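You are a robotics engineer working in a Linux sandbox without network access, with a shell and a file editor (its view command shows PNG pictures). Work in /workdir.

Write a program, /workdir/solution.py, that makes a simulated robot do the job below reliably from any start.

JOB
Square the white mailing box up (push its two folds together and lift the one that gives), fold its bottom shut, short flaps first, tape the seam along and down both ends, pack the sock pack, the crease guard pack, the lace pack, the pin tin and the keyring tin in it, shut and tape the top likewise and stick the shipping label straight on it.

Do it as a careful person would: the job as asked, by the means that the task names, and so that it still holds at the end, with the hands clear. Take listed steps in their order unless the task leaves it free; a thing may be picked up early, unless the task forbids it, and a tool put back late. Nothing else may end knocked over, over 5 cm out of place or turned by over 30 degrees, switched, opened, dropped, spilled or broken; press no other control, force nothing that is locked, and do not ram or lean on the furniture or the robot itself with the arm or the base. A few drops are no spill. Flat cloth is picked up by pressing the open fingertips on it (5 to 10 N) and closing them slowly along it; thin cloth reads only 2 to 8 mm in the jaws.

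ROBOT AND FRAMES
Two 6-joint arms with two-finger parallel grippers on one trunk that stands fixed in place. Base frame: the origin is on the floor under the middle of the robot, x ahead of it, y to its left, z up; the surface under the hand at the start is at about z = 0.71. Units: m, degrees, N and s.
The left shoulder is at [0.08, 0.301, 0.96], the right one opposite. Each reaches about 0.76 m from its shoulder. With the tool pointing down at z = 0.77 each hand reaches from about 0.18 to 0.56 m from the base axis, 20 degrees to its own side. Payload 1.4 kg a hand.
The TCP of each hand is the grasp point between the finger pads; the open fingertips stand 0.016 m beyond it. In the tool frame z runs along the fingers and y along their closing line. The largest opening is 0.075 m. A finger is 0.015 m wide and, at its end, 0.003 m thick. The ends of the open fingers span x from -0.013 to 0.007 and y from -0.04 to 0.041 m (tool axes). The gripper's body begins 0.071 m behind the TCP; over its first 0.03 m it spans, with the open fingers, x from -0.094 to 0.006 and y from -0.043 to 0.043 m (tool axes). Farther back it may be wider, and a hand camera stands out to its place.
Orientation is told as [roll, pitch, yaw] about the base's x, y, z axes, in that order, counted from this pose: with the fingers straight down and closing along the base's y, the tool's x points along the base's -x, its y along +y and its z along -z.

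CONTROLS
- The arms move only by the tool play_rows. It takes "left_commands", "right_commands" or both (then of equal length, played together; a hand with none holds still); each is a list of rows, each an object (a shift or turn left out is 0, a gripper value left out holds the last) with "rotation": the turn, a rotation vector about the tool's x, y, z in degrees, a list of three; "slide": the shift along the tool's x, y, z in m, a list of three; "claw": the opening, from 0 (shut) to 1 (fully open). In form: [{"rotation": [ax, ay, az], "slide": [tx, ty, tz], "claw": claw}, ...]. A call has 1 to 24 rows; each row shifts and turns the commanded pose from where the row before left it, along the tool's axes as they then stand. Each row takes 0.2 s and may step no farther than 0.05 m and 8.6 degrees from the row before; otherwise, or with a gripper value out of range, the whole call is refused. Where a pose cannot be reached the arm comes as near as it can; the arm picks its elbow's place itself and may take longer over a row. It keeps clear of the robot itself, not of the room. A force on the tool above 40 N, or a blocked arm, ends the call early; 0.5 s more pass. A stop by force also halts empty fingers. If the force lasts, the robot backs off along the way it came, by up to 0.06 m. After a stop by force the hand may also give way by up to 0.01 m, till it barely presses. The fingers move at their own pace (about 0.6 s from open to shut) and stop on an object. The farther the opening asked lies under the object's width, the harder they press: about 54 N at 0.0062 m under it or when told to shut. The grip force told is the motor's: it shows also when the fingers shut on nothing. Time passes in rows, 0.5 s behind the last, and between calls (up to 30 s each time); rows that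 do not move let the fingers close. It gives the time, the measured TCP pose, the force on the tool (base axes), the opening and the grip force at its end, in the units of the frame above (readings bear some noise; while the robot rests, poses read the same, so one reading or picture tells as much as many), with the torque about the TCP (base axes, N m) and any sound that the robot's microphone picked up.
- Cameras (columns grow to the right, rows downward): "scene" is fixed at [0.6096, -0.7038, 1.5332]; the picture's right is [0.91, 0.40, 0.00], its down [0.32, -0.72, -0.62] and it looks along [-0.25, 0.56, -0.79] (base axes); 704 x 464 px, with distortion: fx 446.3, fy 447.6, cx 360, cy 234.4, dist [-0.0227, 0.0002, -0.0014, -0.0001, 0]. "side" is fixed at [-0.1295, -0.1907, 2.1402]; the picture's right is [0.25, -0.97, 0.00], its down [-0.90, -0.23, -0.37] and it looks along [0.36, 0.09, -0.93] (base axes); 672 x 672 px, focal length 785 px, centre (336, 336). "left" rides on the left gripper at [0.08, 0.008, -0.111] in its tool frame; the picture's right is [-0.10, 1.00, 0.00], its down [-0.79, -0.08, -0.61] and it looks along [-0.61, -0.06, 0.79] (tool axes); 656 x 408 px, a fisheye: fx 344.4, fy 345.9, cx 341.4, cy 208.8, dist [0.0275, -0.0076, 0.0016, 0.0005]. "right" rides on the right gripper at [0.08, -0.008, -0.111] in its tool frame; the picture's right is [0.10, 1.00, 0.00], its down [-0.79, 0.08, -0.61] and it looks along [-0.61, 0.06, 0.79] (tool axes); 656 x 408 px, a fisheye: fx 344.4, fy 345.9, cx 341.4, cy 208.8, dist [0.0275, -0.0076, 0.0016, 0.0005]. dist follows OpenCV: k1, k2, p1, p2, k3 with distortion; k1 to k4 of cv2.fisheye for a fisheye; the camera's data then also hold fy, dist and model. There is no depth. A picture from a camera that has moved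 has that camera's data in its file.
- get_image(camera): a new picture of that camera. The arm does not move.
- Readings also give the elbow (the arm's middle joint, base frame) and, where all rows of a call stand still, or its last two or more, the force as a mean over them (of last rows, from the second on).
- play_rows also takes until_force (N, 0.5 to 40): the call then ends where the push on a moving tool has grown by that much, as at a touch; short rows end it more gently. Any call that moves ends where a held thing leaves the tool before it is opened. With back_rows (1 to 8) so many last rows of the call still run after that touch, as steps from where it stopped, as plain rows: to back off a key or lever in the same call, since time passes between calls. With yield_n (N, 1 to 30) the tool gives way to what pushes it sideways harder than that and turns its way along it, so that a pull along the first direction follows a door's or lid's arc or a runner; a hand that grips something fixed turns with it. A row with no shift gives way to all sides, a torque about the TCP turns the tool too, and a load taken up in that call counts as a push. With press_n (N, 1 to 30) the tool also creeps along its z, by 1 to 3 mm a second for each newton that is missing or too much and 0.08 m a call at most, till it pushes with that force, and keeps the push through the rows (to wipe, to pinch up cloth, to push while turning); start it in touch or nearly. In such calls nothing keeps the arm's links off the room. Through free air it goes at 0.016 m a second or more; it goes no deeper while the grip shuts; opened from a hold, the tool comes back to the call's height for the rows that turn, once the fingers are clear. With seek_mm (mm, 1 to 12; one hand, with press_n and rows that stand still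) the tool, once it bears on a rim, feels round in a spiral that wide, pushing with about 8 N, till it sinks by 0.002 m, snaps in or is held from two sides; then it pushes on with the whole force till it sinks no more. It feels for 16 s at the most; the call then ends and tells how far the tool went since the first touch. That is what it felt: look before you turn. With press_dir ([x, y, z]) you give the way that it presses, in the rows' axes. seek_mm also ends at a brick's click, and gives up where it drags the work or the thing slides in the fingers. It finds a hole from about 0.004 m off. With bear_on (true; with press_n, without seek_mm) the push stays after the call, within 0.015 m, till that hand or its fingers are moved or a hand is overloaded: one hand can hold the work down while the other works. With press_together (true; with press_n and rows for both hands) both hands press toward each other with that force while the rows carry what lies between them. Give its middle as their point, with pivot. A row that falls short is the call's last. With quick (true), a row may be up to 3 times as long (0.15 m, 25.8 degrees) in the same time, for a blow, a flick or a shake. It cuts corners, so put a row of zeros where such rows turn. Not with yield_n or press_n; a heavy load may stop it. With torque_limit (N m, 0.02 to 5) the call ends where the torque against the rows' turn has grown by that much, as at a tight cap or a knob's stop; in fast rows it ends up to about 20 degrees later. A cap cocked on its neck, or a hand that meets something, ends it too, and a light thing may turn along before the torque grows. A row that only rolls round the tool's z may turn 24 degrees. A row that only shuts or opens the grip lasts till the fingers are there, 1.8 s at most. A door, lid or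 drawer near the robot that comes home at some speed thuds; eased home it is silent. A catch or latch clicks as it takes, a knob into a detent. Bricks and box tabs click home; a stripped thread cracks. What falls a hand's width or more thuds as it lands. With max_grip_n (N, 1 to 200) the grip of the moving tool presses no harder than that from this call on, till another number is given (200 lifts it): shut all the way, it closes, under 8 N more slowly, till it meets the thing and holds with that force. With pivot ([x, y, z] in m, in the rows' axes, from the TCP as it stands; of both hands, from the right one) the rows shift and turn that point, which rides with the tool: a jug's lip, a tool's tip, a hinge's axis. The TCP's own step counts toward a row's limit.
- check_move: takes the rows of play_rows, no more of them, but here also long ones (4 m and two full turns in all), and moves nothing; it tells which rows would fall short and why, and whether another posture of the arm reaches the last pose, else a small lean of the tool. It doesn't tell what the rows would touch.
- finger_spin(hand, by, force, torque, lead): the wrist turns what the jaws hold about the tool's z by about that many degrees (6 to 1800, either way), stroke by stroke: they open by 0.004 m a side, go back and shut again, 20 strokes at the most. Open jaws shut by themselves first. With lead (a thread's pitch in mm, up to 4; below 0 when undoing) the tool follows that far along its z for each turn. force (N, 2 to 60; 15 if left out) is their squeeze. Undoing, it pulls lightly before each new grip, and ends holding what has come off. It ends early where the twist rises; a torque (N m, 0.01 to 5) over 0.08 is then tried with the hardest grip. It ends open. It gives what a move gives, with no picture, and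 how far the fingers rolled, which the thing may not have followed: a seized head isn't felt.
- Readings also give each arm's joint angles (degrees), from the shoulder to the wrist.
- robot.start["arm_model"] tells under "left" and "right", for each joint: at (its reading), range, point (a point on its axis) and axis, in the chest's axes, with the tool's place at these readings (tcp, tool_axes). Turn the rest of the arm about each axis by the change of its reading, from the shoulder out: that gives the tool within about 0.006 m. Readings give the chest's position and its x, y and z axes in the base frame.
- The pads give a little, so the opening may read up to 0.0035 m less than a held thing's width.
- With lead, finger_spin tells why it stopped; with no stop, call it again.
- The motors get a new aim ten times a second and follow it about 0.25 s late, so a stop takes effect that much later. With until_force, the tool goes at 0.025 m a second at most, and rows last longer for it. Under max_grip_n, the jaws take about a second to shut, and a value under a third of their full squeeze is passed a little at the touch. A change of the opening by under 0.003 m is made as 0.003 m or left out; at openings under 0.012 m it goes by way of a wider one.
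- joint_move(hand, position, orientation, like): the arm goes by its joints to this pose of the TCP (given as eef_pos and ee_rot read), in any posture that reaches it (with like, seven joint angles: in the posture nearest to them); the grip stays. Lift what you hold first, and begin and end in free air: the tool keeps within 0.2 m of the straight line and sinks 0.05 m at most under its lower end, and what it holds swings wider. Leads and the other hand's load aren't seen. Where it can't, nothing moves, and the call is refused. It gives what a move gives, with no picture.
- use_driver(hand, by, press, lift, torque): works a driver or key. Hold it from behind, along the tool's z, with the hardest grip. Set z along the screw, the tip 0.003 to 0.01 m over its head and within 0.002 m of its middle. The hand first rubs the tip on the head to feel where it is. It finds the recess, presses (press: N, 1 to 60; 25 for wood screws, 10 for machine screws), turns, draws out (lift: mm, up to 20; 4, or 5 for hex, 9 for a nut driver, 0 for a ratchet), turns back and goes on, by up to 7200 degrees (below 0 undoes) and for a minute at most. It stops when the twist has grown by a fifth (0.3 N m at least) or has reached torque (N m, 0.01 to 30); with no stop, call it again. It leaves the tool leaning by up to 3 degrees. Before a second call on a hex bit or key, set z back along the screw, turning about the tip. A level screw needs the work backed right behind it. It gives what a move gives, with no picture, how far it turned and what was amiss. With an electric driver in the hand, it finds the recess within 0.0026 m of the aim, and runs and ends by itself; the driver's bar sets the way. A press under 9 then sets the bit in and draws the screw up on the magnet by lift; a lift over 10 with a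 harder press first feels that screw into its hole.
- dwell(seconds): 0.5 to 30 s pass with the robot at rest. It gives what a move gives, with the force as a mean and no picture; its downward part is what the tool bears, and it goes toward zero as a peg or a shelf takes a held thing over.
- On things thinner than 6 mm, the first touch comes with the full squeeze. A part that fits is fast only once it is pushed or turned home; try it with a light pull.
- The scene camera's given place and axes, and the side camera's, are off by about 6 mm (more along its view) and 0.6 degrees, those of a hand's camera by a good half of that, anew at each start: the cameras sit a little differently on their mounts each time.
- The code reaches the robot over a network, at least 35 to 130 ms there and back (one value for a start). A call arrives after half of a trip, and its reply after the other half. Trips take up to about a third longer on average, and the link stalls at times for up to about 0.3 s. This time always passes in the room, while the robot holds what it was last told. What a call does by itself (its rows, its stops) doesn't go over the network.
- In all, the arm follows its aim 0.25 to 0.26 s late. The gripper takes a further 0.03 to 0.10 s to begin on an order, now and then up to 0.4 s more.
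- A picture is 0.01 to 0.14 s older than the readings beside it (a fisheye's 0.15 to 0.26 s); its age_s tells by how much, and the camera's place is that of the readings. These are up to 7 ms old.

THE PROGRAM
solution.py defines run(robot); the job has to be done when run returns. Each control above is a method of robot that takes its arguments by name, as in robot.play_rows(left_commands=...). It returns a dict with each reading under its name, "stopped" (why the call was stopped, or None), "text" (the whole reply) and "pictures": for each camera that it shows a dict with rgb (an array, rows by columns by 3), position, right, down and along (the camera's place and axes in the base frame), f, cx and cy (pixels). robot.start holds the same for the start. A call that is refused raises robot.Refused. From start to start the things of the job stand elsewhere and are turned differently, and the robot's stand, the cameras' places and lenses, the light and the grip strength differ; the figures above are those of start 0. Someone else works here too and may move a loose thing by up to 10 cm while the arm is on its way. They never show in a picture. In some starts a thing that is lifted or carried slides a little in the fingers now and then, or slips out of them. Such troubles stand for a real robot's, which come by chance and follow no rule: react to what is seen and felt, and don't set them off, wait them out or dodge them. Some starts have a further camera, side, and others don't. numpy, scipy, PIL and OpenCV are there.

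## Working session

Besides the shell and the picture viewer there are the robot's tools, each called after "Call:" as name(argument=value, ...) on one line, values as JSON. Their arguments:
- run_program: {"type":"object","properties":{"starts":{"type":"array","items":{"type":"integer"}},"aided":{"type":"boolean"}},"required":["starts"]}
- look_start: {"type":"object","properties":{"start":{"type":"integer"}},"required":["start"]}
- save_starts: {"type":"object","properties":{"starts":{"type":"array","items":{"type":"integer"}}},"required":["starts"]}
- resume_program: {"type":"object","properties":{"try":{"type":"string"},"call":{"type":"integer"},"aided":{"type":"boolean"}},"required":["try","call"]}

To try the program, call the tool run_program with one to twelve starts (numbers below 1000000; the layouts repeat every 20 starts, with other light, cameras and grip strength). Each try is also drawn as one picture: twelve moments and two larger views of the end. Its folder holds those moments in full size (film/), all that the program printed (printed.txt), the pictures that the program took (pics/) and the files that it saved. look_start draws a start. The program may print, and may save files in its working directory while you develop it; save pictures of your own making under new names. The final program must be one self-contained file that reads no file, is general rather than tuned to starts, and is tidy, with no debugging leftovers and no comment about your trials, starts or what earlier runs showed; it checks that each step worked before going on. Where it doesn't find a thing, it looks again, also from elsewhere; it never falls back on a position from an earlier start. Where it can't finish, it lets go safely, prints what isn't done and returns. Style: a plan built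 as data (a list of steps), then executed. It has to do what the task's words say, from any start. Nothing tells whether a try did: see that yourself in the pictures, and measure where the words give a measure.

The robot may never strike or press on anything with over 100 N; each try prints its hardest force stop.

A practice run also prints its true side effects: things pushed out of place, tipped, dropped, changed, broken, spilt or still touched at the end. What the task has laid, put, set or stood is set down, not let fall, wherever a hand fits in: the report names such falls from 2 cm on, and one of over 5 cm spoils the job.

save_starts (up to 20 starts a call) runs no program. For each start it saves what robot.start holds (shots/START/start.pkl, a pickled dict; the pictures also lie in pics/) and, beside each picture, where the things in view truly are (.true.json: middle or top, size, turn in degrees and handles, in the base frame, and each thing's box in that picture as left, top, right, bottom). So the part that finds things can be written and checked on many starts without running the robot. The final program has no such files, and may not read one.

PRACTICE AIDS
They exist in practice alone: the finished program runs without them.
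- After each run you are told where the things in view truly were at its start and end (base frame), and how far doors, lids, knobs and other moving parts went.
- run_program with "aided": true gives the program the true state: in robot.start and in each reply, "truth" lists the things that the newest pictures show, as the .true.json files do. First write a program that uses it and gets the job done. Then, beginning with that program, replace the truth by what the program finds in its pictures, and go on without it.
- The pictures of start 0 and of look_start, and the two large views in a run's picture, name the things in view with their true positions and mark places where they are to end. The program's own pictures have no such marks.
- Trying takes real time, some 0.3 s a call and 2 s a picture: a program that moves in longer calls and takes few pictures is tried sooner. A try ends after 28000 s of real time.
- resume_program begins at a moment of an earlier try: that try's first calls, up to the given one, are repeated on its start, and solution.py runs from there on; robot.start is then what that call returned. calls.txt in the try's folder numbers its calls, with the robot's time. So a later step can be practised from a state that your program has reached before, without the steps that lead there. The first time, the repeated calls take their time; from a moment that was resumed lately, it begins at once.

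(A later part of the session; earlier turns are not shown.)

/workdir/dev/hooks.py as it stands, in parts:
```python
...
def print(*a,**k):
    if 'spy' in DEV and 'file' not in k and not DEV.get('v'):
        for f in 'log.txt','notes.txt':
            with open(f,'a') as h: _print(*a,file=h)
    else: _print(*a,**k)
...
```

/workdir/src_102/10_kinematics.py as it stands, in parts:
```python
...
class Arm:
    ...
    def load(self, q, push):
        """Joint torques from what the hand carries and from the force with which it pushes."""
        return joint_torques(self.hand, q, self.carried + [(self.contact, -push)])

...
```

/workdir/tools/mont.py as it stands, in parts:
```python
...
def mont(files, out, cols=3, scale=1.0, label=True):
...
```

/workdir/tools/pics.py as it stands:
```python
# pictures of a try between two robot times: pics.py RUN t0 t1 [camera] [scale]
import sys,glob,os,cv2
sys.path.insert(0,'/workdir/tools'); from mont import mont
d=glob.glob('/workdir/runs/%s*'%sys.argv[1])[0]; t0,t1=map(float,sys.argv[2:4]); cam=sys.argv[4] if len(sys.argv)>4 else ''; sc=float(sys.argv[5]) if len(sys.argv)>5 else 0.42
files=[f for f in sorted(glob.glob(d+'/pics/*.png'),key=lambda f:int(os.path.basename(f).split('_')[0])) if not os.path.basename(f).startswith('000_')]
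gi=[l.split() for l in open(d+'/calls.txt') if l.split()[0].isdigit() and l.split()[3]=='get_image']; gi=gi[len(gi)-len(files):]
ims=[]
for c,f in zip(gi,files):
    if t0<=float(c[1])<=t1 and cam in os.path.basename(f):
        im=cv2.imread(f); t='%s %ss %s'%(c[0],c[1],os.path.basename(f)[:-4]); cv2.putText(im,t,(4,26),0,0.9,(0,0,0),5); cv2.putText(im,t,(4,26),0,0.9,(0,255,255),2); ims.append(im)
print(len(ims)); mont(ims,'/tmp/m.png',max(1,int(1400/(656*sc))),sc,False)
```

View /tmp/m.png

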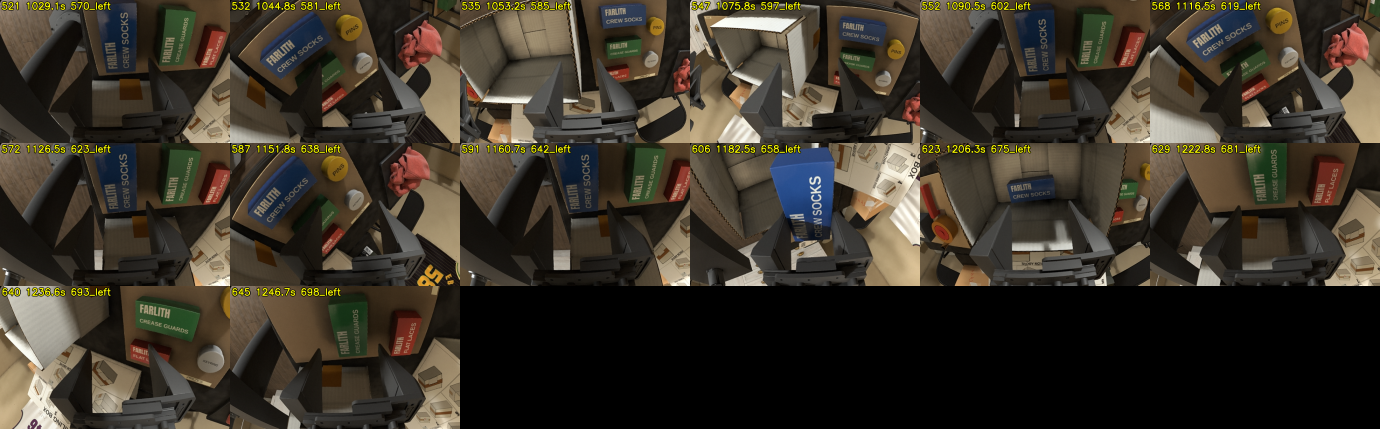

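```bash
cd /workdir && sed -i 's/>\.025\]/>.008]/' tools/bottom.py && python3 tools/bottom.py 102 1010:790 1011:915 1012:850 1013:780 1014:820 1015:930 1016:770 1017:855 1018:800 1019:830 && cp /tmp/m.png /tmp/b.png; awk '$1>=552 && $1<=566' runs/102_start1015/calls.txt | cut -c1-200; ls runs/102_start1015; grep -n "def keep_hold" -A22 solution.py
```

```text
552 1090.5 s get_image
553 1090.6 s get_image
554 1092.0 s play_rows
555 1093.0 s play_rows
556 1094.2 s play_rows
557 1095.4 s play_rows
558 1096.7 s play_rows
559 1103.1 s play_rows
560 1104.8 s play_rows
561 1105.9 s dwell
562 1107.7 s play_rows
563 1109.1 s play_rows
564 1109.9 s play_rows
565 1111.5 s play_rows
566 1114.7 s play_rows
calls.txt
film
film.png
pics
printed.txt
solution.py
1153:    def keep_hold(self, hand):
1154-        """Fails if the fingers show that they no longer have the load, which is then to be sought below them."""
1155-        load = self.loads[hand]
1156-        if not load.fills(self.body.arms[hand]):
1157-            self.load(hand, None)
1158-            if load.name in self.things:
1159-                thing, lost = self.things[load.name], self.body.pose(hand) @ load.grip.inverse()
1160-                self.things[load.name] = thing.at(Pose((*lost.p[:2], thing.pose.p[2]), rz(heading(lost.axis(0)))))
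1161-            raise Failed(f'the {load.name} is not in the {hand} hand')
1162-
1163-    def back_off(self):
1164-        """Get the hands out of whatever they touch, keeping what they carry."""
1165-        body = self.body
1166-        body.call('dwell', seconds=0.5)
1167-        for hand, arm in body.arms.items():
1168-            with suppress(Failed):
1169-                if self.loads[hand]:
1170-                    self.keep_hold(hand)
1171-            body.stay([hand], claw=None if self.loads[hand] else max(arm.width + 0.012, 0.03), rest=3)
1172-        for hand in HANDS:
1173-            back = Z if self.loads[hand] else unit(0.3 * Z - body.goal(hand).axis(2))
1174-            for distance in 0.05, 0.025:
1175-                with suppress(Failed):Traceback (most recent call last):
  File "/workdir/tools/bottom.py", line 14, in <module>
    i=ok[-1]
      ~~^^^^
IndexError: list index out of range
```

View /tmp/b.png

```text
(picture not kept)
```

```bash
cd /workdir && rm -f /tmp/b.png /tmp/m.png; cat > tools/bottom.py <<'E'
# per try: the pair of pictures with the most tape in view shortly before a given time (the taped bottom from above)
import sys,glob,os,cv2,json,numpy as np
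sys.path.insert(0,'/workdir/tools'); from mont import mont
A=[]
for d in sorted(glob.glob('/workdir/runs/%s_*'%sys.argv[1])):
    files=[f for f in sorted(glob.glob(d+'/pics/*.png'),key=lambda f:int(os.path.basename(f).split('_')[0])) if not os.path.basename(f).startswith('000_')]
    gi=[l.split() for l in open(d+'/calls.txt') if l.split()[0].isdigit() and l.split()[3]=='get_image']; T=[float(c[1]) for c in gi[len(gi)-len(files):]]
    P=[json.load(open(f[:-4]+'.json')) for f in files]
    t1=float(dict(a.split(':') for a in sys.argv[2:])[d[-4:]])
    ok=[i for i in range(len(files)-1) if 'left' in files[i] and 'right' in files[i+1] and T[i+1]-T[i]<1 and t1-110<T[i]<t1+30]
    print(d[-4:],[(round(T[i]),round(P[i]['position'][2],2),round(P[i+1]['position'][2],2),round(P[i]['position'][1]-P[i+1]['position'][1],2)) for i in ok])
E
python3 tools/bottom.py 102 1010:816 1011:943 1012:906 1013:807 1014:874 1015:984 1016:798 1017:882 1018:833 1019:882
```

```text
1010 [(718, 1.15, 1.1, 0.35), (808, 0.98, 1.01, 0.54), (816, 0.93, 0.93, 0.49), (845, 0.97, 1.0, 0.54)]
1011 [(932, 1.0, 1.04, 0.53), (943, 0.96, 0.95, 0.5)]
1012 [(817, 1.0, 1.0, 0.54), (827, 0.96, 0.95, 0.49), (858, 1.0, 1.02, 0.51), (871, 0.79, 0.95, 0.53), (893, 0.99, 1.0, 0.54), (906, 0.82, 0.8, 0.57), (935, 1.03, 1.09, 0.39)]
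1013 [(705, 1.17, 1.1, 0.34), (798, 1.0, 1.02, 0.56), (807, 0.94, 0.94, 0.5)]
1014 [(860, 0.98, 1.01, 0.55), (874, 0.83, 0.83, 0.58), (900, 0.98, 1.01, 0.54)]
1015 [(929, 1.0, 1.03, 0.57), (940, 0.94, 0.95, 0.5), (971, 0.97, 1.01, 0.54), (984, 0.8, 0.89, 0.54), (1013, 1.03, 1.09, 0.38)]
1016 [(695, 1.26, 1.1, 0.35), (788, 0.98, 1.04, 0.54), (798, 0.95, 0.96, 0.49), (828, 0.99, 1.03, 0.54)]
1017 [(873, 1.0, 1.01, 0.55), (882, 0.95, 0.95, 0.48)]
1018 [(785, 0.99, 1.05, 0.55), (794, 0.96, 0.93, 0.49), (820, 0.98, 1.01, 0.54), (833, 0.92, 0.8, 0.54), (855, 0.99, 1.01, 0.54)]
1019 [(829, 1.0, 1.01, 0.56), (838, 0.95, 0.93, 0.49), (868, 0.98, 1.02, 0.53), (882, 0.83, 0.81, 0.58)]
```

```bash
cd /workdir && cat >> tools/bottom.py <<'E'
    i=min(ok,key=lambda i:abs(T[i]-t1))
    for j in(i,i+1):
        im=cv2.imread(files[j])[:330].copy(); t='%s %.0fs'%(d.split('start')[1],T[j]); cv2.putText(im,t,(4,320),0,1,(0,0,0),6); cv2.putText(im,t,(4,320),0,1,(0,255,255),2); A.append(im)
mont(A,'/tmp/b.png',4,0.5,False)
E
python3 tools/bottom.py 102 1010:808 1011:932 1012:817 1013:798 1014:860 1015:929 1016:788 1017:873 1018:785 1019:829 >/dev/null; ls -la /tmp/b.png; python3 tools/pics.py 102_start1017 1180 1400 left 0.35; grep -c . runs/102_start1017/calls.txt; awk '$4=="dwell"' runs/102_start1017/calls.txt | tr '\n' ';' | cut -c1-600
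```

```text
-rw-r--r-- 1 agent agent 1768936 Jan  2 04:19 /tmp/b.png
12
1104
88 184.8 s dwell;134 275.3 s dwell;163 334.2 s dwell;595 1176.9 s dwell;604 1191.2 s dwell;625 1225.1 s dwell;748 1425.3 s dwell;771 1472.3 s dwell;804 1537.9 s dwell;
```

View /tmp/b.png

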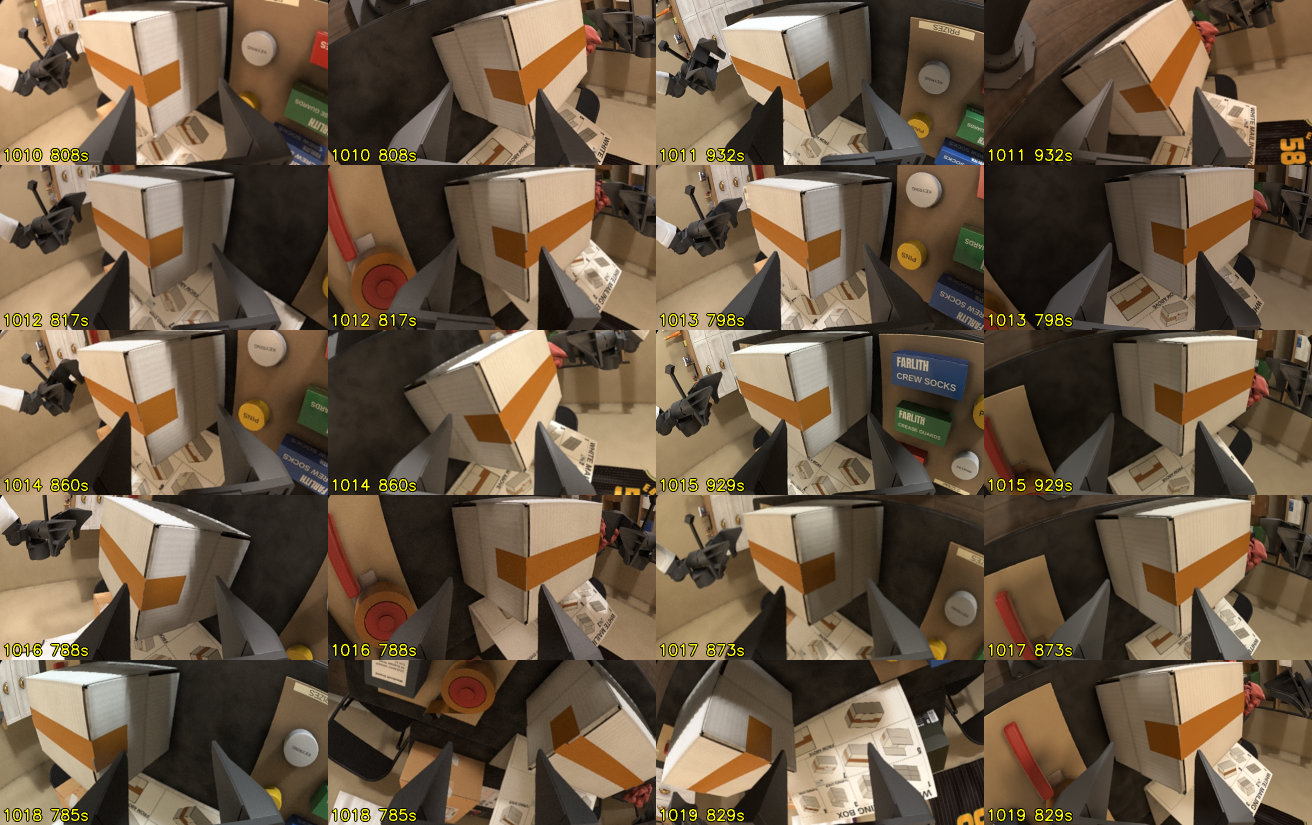

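View /tmp/m.png

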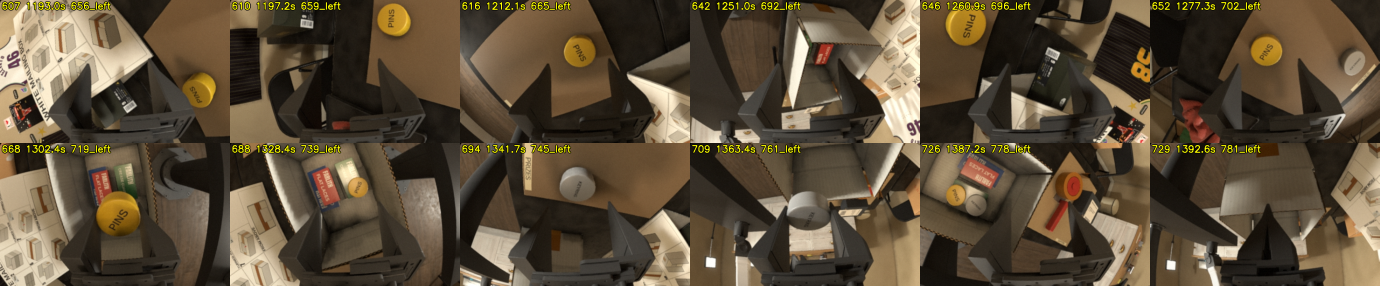

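```bash
cd /workdir && awk '$1>=578 && $1<=630' runs/102_start1017/calls.txt | tr '\n' ';'; echo; python3 tools/pics.py 102_start1017 1130 1215 "" 0.5; python3 - <<'E'
import glob,json,os
d='runs/102_start1017'
for f in sorted(glob.glob(d+'/pics/*left.json'),key=lambda f:int(os.path.basename(f).split('_')[0])):
    n=int(os.path.basename(f).split('_')[0])
    if 620<n<705: j=json.load(open(f)); print(n,[round(x,3) for x in j['position']],[round(x,2) for x in j['along']])
E
grep -n "def travel" -A42 solution.py
```

```text
578 1144.2 s play_rows;579 1144.3 s get_image;580 1147.9 s play_rows;581 1154.2 s play_rows;582 1157.9 s play_rows;583 1159.3 s play_rows;584 1160.3 s play_rows;585 1160.5 s get_image;586 1160.7 s get_image;587 1162.4 s play_rows;588 1163.4 s play_rows;589 1164.7 s play_rows;590 1165.9 s play_rows;591 1167.2 s play_rows;592 1168.4 s play_rows;593 1169.8 s play_rows;594 1175.8 s play_rows;595 1176.9 s dwell;596 1178.6 s play_rows;597 1180.0 s play_rows;598 1180.9 s play_rows;599 1182.8 s play_rows;600 1183.6 s play_rows;601 1184.9 s play_rows;602 1188.4 s play_rows;603 1190.1 s play_rows;604 1191.2 s dwell;605 1192.1 s joint_move;606 1192.9 s joint_move;607 1193.0 s get_image;608 1195.6 s play_rows;609 1197.0 s play_rows;610 1197.2 s get_image;611 1200.3 s play_rows;612 1206.0 s play_rows;613 1209.5 s play_rows;614 1210.9 s play_rows;615 1211.9 s play_rows;616 1212.1 s get_image;617 1212.3 s get_image;618 1213.9 s play_rows;619 1214.9 s play_rows;620 1216.2 s play_rows;621 1217.4 s play_rows;622 1218.7 s play_rows;623 1222.3 s play_rows;624 1224.0 s play_rows;625 1225.1 s dwell;626 1226.6 s play_rows;627 1228.0 s play_rows;628 1228.9 s play_rows;629 1230.3 s play_rows;630 1231.4 s play_rows;
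7
627 [0.434, -0.004, 1.073] [-0.18, -0.26, -0.95]
634 [0.539, 0.216, 0.909] [0.12, 0.61, -0.78]
656 [0.495, 0.319, 0.888] [0.86, -0.16, -0.48]
659 [0.542, 0.437, 0.916] [0.59, 0.19, -0.78]
665 [0.64, 0.438, 0.913] [-0.29, -0.44, -0.85]
692 [0.27, 0.222, 1.028] [0.32, -0.73, -0.61]
696 [0.541, 0.397, 0.881] [0.84, -0.28, -0.47]
702 [0.634, 0.326, 0.916] [-0.32, 0.43, -0.85]
1126:    def travel(self, targets, claw=None, rest=0):
1127-        """Bring the hands to poses in free air, together where they stay apart. Fingers shut first and open last."""
1128-        body = self.body
1129-        goals = {hand: body.states(hand, [pose])[0, :6] for hand, pose in targets.items()}
1130-        wanted = {hand: 0 if self.loads[hand] else body.arms[hand].width if claw is None else for_hand(claw, hand) for hand in targets}
1131-        narrow = {hand: min(width, body.arms[hand].width) for hand, width in wanted.items()}
1132-        for hand, width in narrow.items():
1133-            body.arms[hand].width, body.arms[hand].trim = width, np.zeros(6)
1134-        standing = {hand: self.balls(hand) for hand in HANDS}
1135-        order = sorted(goals, key=lambda hand: -self.balls(hand, goals[hand]).apart_from(standing[OTHER[hand]]))
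1136-        paths = {}
1137-        for hand in order:
1138-            paths[hand] = self.route(hand, goals[hand], standing[OTHER[hand]])
1139-            standing[hand] = self.balls(hand, goals[hand])
1140-        turns = [{hand: path} for hand, path in paths.items()]
1141-        if len(paths) == 2:
1142-            left, right = (self.balls(hand, stretched([body.arms[hand].state, *paths[hand]], 30)[:, :6]) for hand in HANDS)
1143-            if left.apart_from(right).min() > min(0.04, standing['left'].apart_from(standing['right']) - 0.002):
1144-                turns = [paths]
1145-        for moves in turns:
1146-            body.must(body.play(moves, claw=None if claw is None else narrow, rest=rest * (wanted == narrow)))
1147-        if wanted != narrow:
1148-            body.stay(targets, claw=wanted, rest=3)
1149-
1150-    def retire(self, hands=HANDS):
1151-        self.travel({hand: placed(hand, *REST) for hand in hands})
1152-
1153-    def keep_hold(self, hand):
1154-        """Fails if the fingers show that they no longer have the load, which is then to be sought below them."""
1155-        load = self.loads[hand]
1156-        if not load.fills(self.body.arms[hand]):
1157-            self.load(hand, None)
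1158-            if load.name in self.things:
1159-                thing, lost = self.things[load.name], self.body.pose(hand) @ load.grip.inverse()
1160-                self.things[load.name] = thing.at(Pose((*lost.p[:2], thing.pose.p[2]), rz(heading(lost.axis(0)))))
1161-            raise Failed(f'the {load.name} is not in the {hand} hand')
1162-
1163-    def back_off(self):
1164-        """Get the hands out of whatever they touch, keeping what they carry."""
1165-        body = self.body
1166-        body.call('dwell', seconds=0.5)
1167-        for hand, arm in body.arms.items():
1168-            with suppress(Failed):
```

View /tmp/m.png

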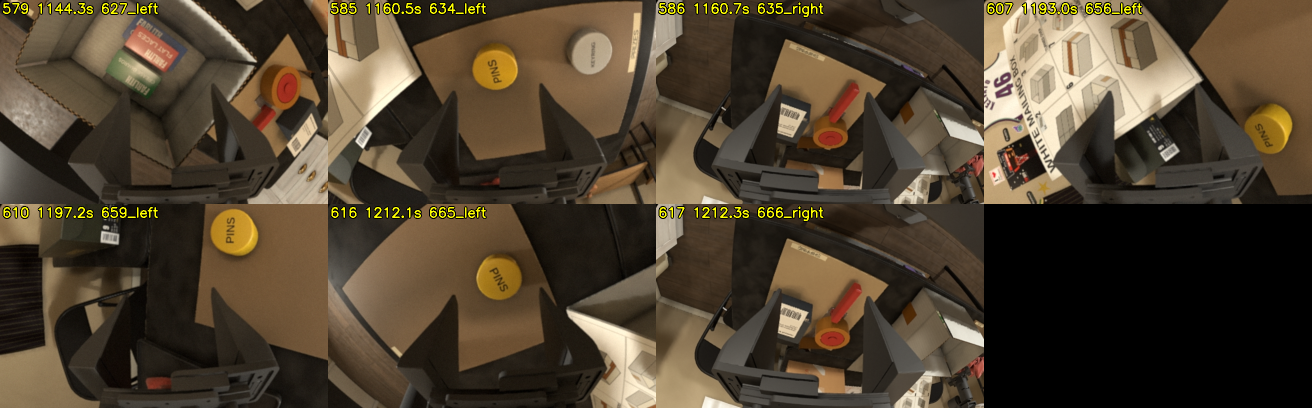

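```bash
cd /workdir && cmp solution.py solution_102.py && awk '$1>=572 && $1<=586' runs/102_start1015/calls.txt | tr '\n' ';'; cat > solution.py <<'E'
def run(robot):
    print(robot.start['stopped'])
    print(robot.start['text'][:900])
E
```

```text
572 1126.5 s get_image;573 1126.6 s get_image;574 1128.0 s play_rows;575 1129.0 s play_rows;576 1130.2 s play_rows;577 1131.5 s play_rows;578 1137.9 s play_rows;579 1140.0 s play_rows;580 1141.1 s dwell;581 1142.7 s play_rows;582 1144.1 s play_rows;583 1144.9 s play_rows;584 1146.7 s play_rows;585 1149.8 s play_rows;586 1151.7 s play_rows;
```

Call:
resume_program(try="102_start1015", call=560, aided=true)

```text
start 1015: the program ran to its end; ended at 1105 s after 0 calls; force stops 0; side effects: none; picture: runs/103_start1015/film.png
truly, at the start (base frame, m): white mailing box middle [0.433, -0.039, 0.712], turned -100.0 degrees; sock pack middle [0.332, 0.197, 0.735], turned 95.0 degrees; white mailing box inside top [0.389, -0.032, 0.798], turned -100.0 degrees; crease guard pack middle [0.427, 0.201, 0.733], turned 95.0 degrees; lace pack middle [0.517, 0.205, 0.729], turned 95.0 degrees; pin tin middle [0.36, 0.32, 0.729], turned 95.0 degrees; keyring tin middle [0.475, 0.326, 0.727], turned 95.0 degrees; shipping label middle [0.467, -0.559, 0.791], turned -96.0 degrees; prize board middle [0.422, 0.251, 0.713], turned 95.0 degrees; red tape gun middle [0.476, -0.412, 0.745], turned -6.0 degrees; white mailing box left bottom flap middle [0.35, 0.011, 0.719], turned to 0.0 degrees (shut 90.0, open 0.0); tan work board middle [0.469, -0.487, 0.713], turned -96.0 degrees; label feeder middle [0.493, -0.562, 0.753], turned -96.0 degrees; white mailing box right bottom flap middle [0.31,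 -0.226, 0.715], turned to -0.0 degrees (shut 90.0, open 0.0); white mailing box right wall middle [0.398, -0.242, 0.715], turned to 2.0 degrees (shut 90.0, open 0.0); white mailing box left wall middle [0.439, -0.005, 0.719], turned to 2.0 degrees (shut 90.0, open 0.0)
truly, at the end (base frame, m): white mailing box middle [0.455, -0.027, 0.762], turned -92.0 degrees; sock pack middle [0.324, 0.22, 0.735], turned 93.0 degrees; white mailing box inside top [0.368, -0.024, 0.718], turned -92.0 degrees; crease guard pack middle [0.421, 0.224, 0.733], turned 94.0 degrees; lace pack middle [0.516, 0.207, 0.729], turned 95.0 degrees; pin tin middle [0.361, 0.325, 0.729], turned 95.0 degrees; keyring tin middle [0.476, 0.329, 0.727], turned 95.0 degrees; shipping label middle [0.467, -0.559, 0.791], turned -96.0 degrees; white mailing box left top flap middle [0.373, 0.097, 0.852], turned to -0.9 degrees (shut 90.0, open 0.0); white mailing box left wall middle [0.373, 0.097, 0.762], turned to 88.9 degrees (shut 90.0, open 0.0); prize board middle [0.422, 0.254, 0.713], turned 95.0 degrees; white mailing box left bottom flap middle [0.372, 0.053, 0.716], turned to 89.9 degrees (shut 90.0, open 0.0); white mailing box back top flap middle [0.282, -0.023, 0.856], turned to 1.1 degrees (shut 90.0, open 0.0); white mailing box back wall middle [0.281, -0.023, 0.762], turned to 91.1 degrees (shut 90.0, open 0.0); white mailing box back bottom flap middle [0.325, -0.025, 0.712], turned to 90.2 degrees (shut 90.0, open 0.0); white mailing box front bottom flap middle [0.412, -0.025, 0.712], turned to 90.2 degrees (shut 90.0, open 0.0)
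truly, parts that move: white mailing box left bottom flap turns from 90 (shut) to 0 (open) degrees: 0 at the start, 0 to 149.9 on the way, 89.9 at the end; white mailing box right bottom flap turns from 90 (shut) to 0 (open) degrees: -0 at the start, -0 to 148.9 on the way, 89.9 at the end; white mailing box right wall turns from 90 (shut) to 0 (open) degrees: 2 at the start, 2 to 135 on the way, 88.9 at the end; white mailing box left wall turns from 90 (shut) to 0 (open) degrees: 2 at the start, 2 to 135 on the way, 88.9 at the end; white mailing box back bottom flap turns from 90 (shut) to 0 (open) degrees: 0 at the start, -2.7 to 90.4 on the way, 90.2 at the end; white mailing box back wall turns from 90 (shut) to 0 (open) degrees: 178 at the start, 45 to 178 on the way, 91.1 at the end; white mailing box front bottom flap turns from 90 (shut) to 0 (open) degrees: 0 at the start, -3.1 to 90.3 on the way, 90.2 at the end; white mailing box back top flap turns from 90 (shut) to 0 (open) degrees: 0 at the start, 0 to 2.6 on the way, 1.1 at the end
None
time: 1104.8
left_eef_pos: [0.3281, 0.2068, 0.8201]
left_ee_rot: [3.6, -12.3, -87.1]
left_ft_force: [-0.7, 0.4, -2.5]
left_ft_torque: [0.03, -0.02, 0.06]
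left_width: 0.0342
left_grip_force: 0.1
left_joint angles: [21.4, 10.3, 0.0, 131.3, 29.9, 80.3, -64.6]
left_elbow: [0.1228, 0.2751, 1.2199]
right_eef_pos: [0.2698, -0.4526, 0.9897]
right_ee_rot: [-1.1, -5.0, 16.1]
right_ft_force: [1.6, -0.2, 1.3]
right_ft_torque: [0.01, 0.0, -0.06]
right_width: 0.0749
right_grip_force: 0.0
right_joint angles: [-30.8, -0.3, 0.0, 102.0, 74.1, 87.1, -46.8]
right_elbow: [0.0761, -0.3099, 1.2239]
left joints allow a turn about the tool's z of: [50.0, -200.0]
chest position: [-0.0, -0.0, 0.96]
chest axes: [[1.0, 0.0, 0.0], [0.0, 1.0, 0.0], [0.0, 0.0, 1.0]]
```

Call:
resume_program(try="102_start1015", call=580, aided=true)

```text
start 1015: the program ran to its end; ended at 1141 s after 0 calls; force stops 0; side effects: none; picture: runs/104_start1015/film.png
truly, at the start (base frame, m): white mailing box middle [0.433, -0.039, 0.712], turned -100.0 degrees; sock pack middle [0.332, 0.197, 0.735], turned 95.0 degrees; white mailing box inside top [0.389, -0.032, 0.798], turned -100.0 degrees; crease guard pack middle [0.427, 0.201, 0.733], turned 95.0 degrees; lace pack middle [0.517, 0.205, 0.729], turned 95.0 degrees; pin tin middle [0.36, 0.32, 0.729], turned 95.0 degrees; keyring tin middle [0.475, 0.326, 0.727], turned 95.0 degrees; shipping label middle [0.467, -0.559, 0.791], turned -96.0 degrees; prize board middle [0.422, 0.251, 0.713], turned 95.0 degrees; red tape gun middle [0.476, -0.412, 0.745], turned -6.0 degrees; white mailing box left bottom flap middle [0.35, 0.011, 0.719], turned to 0.0 degrees (shut 90.0, open 0.0); tan work board middle [0.469, -0.487, 0.713], turned -96.0 degrees; label feeder middle [0.493, -0.562, 0.753], turned -96.0 degrees; white mailing box right bottom flap middle [0.31, -0.226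, 0.715], turned to -0.0 degrees (shut 90.0, open 0.0); white mailing box right wall middle [0.398, -0.242, 0.715], turned to 2.0 degrees (shut 90.0, open 0.0); white mailing box left wall middle [0.439, -0.005, 0.719], turned to 2.0 degrees (shut 90.0, open 0.0)
truly, at the end (base frame, m): white mailing box middle [0.455, -0.027, 0.762], turned -92.0 degrees; sock pack middle [0.317, 0.219, 0.735], turned 91.0 degrees; crease guard pack middle [0.421, 0.224, 0.733], turned 94.0 degrees; lace pack middle [0.516, 0.207, 0.729], turned 95.0 degrees; pin tin middle [0.362, 0.325, 0.729], turned 95.0 degrees; keyring tin middle [0.477, 0.329, 0.727], turned 95.0 degrees; shipping label middle [0.467, -0.559, 0.791], turned -96.0 degrees; white mailing box left top flap middle [0.373, 0.097, 0.852], turned to -0.9 degrees (shut 90.0, open 0.0); white mailing box left wall middle [0.373, 0.097, 0.762], turned to 88.9 degrees (shut 90.0, open 0.0); prize board middle [0.422, 0.254, 0.713], turned 95.0 degrees; white mailing box left bottom flap middle [0.372, 0.053, 0.716], turned to 89.9 degrees (shut 90.0, open 0.0); white mailing box back top flap middle [0.282, -0.023, 0.856], turned to 1.1 degrees (shut 90.0, open 0.0); white mailing box back wall middle [0.281, -0.023, 0.762], turned to 91.1 degrees (shut 90.0, open 0.0); white mailing box back bottom flap middle [0.325, -0.025, 0.712], turned to 90.2 degrees (shut 90.0, open 0.0); white mailing box front top flap middle [0.455, -0.027, 0.856], turned to 0.0 degrees (shut 90.0, open 0.0); white mailing box right bottom flap middle [0.364, -0.104, 0.716], turned to 89.9 degrees (shut 90.0, open 0.0)
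truly, parts that move: white mailing box left bottom flap turns from 90 (shut) to 0 (open) degrees: 0 at the start, 0 to 89.9 on the way, 89.9 at the end; white mailing box right bottom flap turns from 90 (shut) to 0 (open) degrees: -0 at the start, -0 to 89.9 on the way, 89.9 at the end; white mailing box right wall turns from 90 (shut) to 0 (open) degrees: 2 at the start, 2 to 2 on the way, 2 at the end; white mailing box left wall turns from 90 (shut) to 0 (open) degrees: 2 at the start, 2 to 88.9 on the way, 88.9 at the end; white mailing box left top flap turns from 90 (shut) to 0 (open) degrees: -0.9 at the start, -0.9 to -0.9 on the way, -0.9 at the end; white mailing box back top flap turns from 90 (shut) to 0 (open) degrees: 1.1 at the start, 1.1 to 1.1 on the way, 1.1 at the end; white mailing box back wall turns from 90 (shut) to 0 (open) degrees: 91.1 at the start, 91.1 to 91.1 on the way, 91.1 at the end; white mailing box back bottom flap turns from 90 (shut) to 0 (open) degrees: 90.2 at the start, 90.2 to 90.2 on the way, 90.2 at the end
None
time: 1141.1
left_eef_pos: [0.3235, 0.2019, 0.8199]
left_ee_rot: [3.7, -14.7, -87.3]
left_ft_force: [-0.8, 0.7, -2.4]
left_mean force: [0.27, 0.01, -1.64]
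left_ft_torque: [-0.04, -0.06, 0.03]
left_width: 0.0065
left_grip_force: 0.1
left_joint angles: [21.4, 9.0, 0.0, 133.0, 28.5, 78.2, -64.4]
left_elbow: [0.117, 0.2781, 1.221]
right_eef_pos: [0.269, -0.4529, 0.9893]
right_ee_rot: [-1.2, -4.9, 16.1]
right_ft_force: [0.2, -0.8, -0.4]
right_mean force: [1.23, -0.4, 0.59]
right_ft_torque: [0.02, 0.01, -0.03]
right_width: 0.0749
right_grip_force: 0.0
right_joint angles: [-30.9, -0.5, 0.0, 102.2, 74.0, 87.2, -46.9]
right_elbow: [0.075, -0.309, 1.224]
chest position: [-0.0, -0.0, 0.96]
chest axes: [[1.0, 0.0, 0.0], [0.0, 1.0, 0.0], [0.0, 0.0, 1.0]]
```

```bash
cd /workdir && cp solution_102.py solution.py && for d in runs/102_start10*; do cmp solution.py $d/solution.py || echo DIFF $d; done; python3 -c "import solution; print(callable(solution.run), len(solution.PLAN))"; rm -rf __pycache__; wc -l solution.py
```

```text
True 18
2748 solution.py
```

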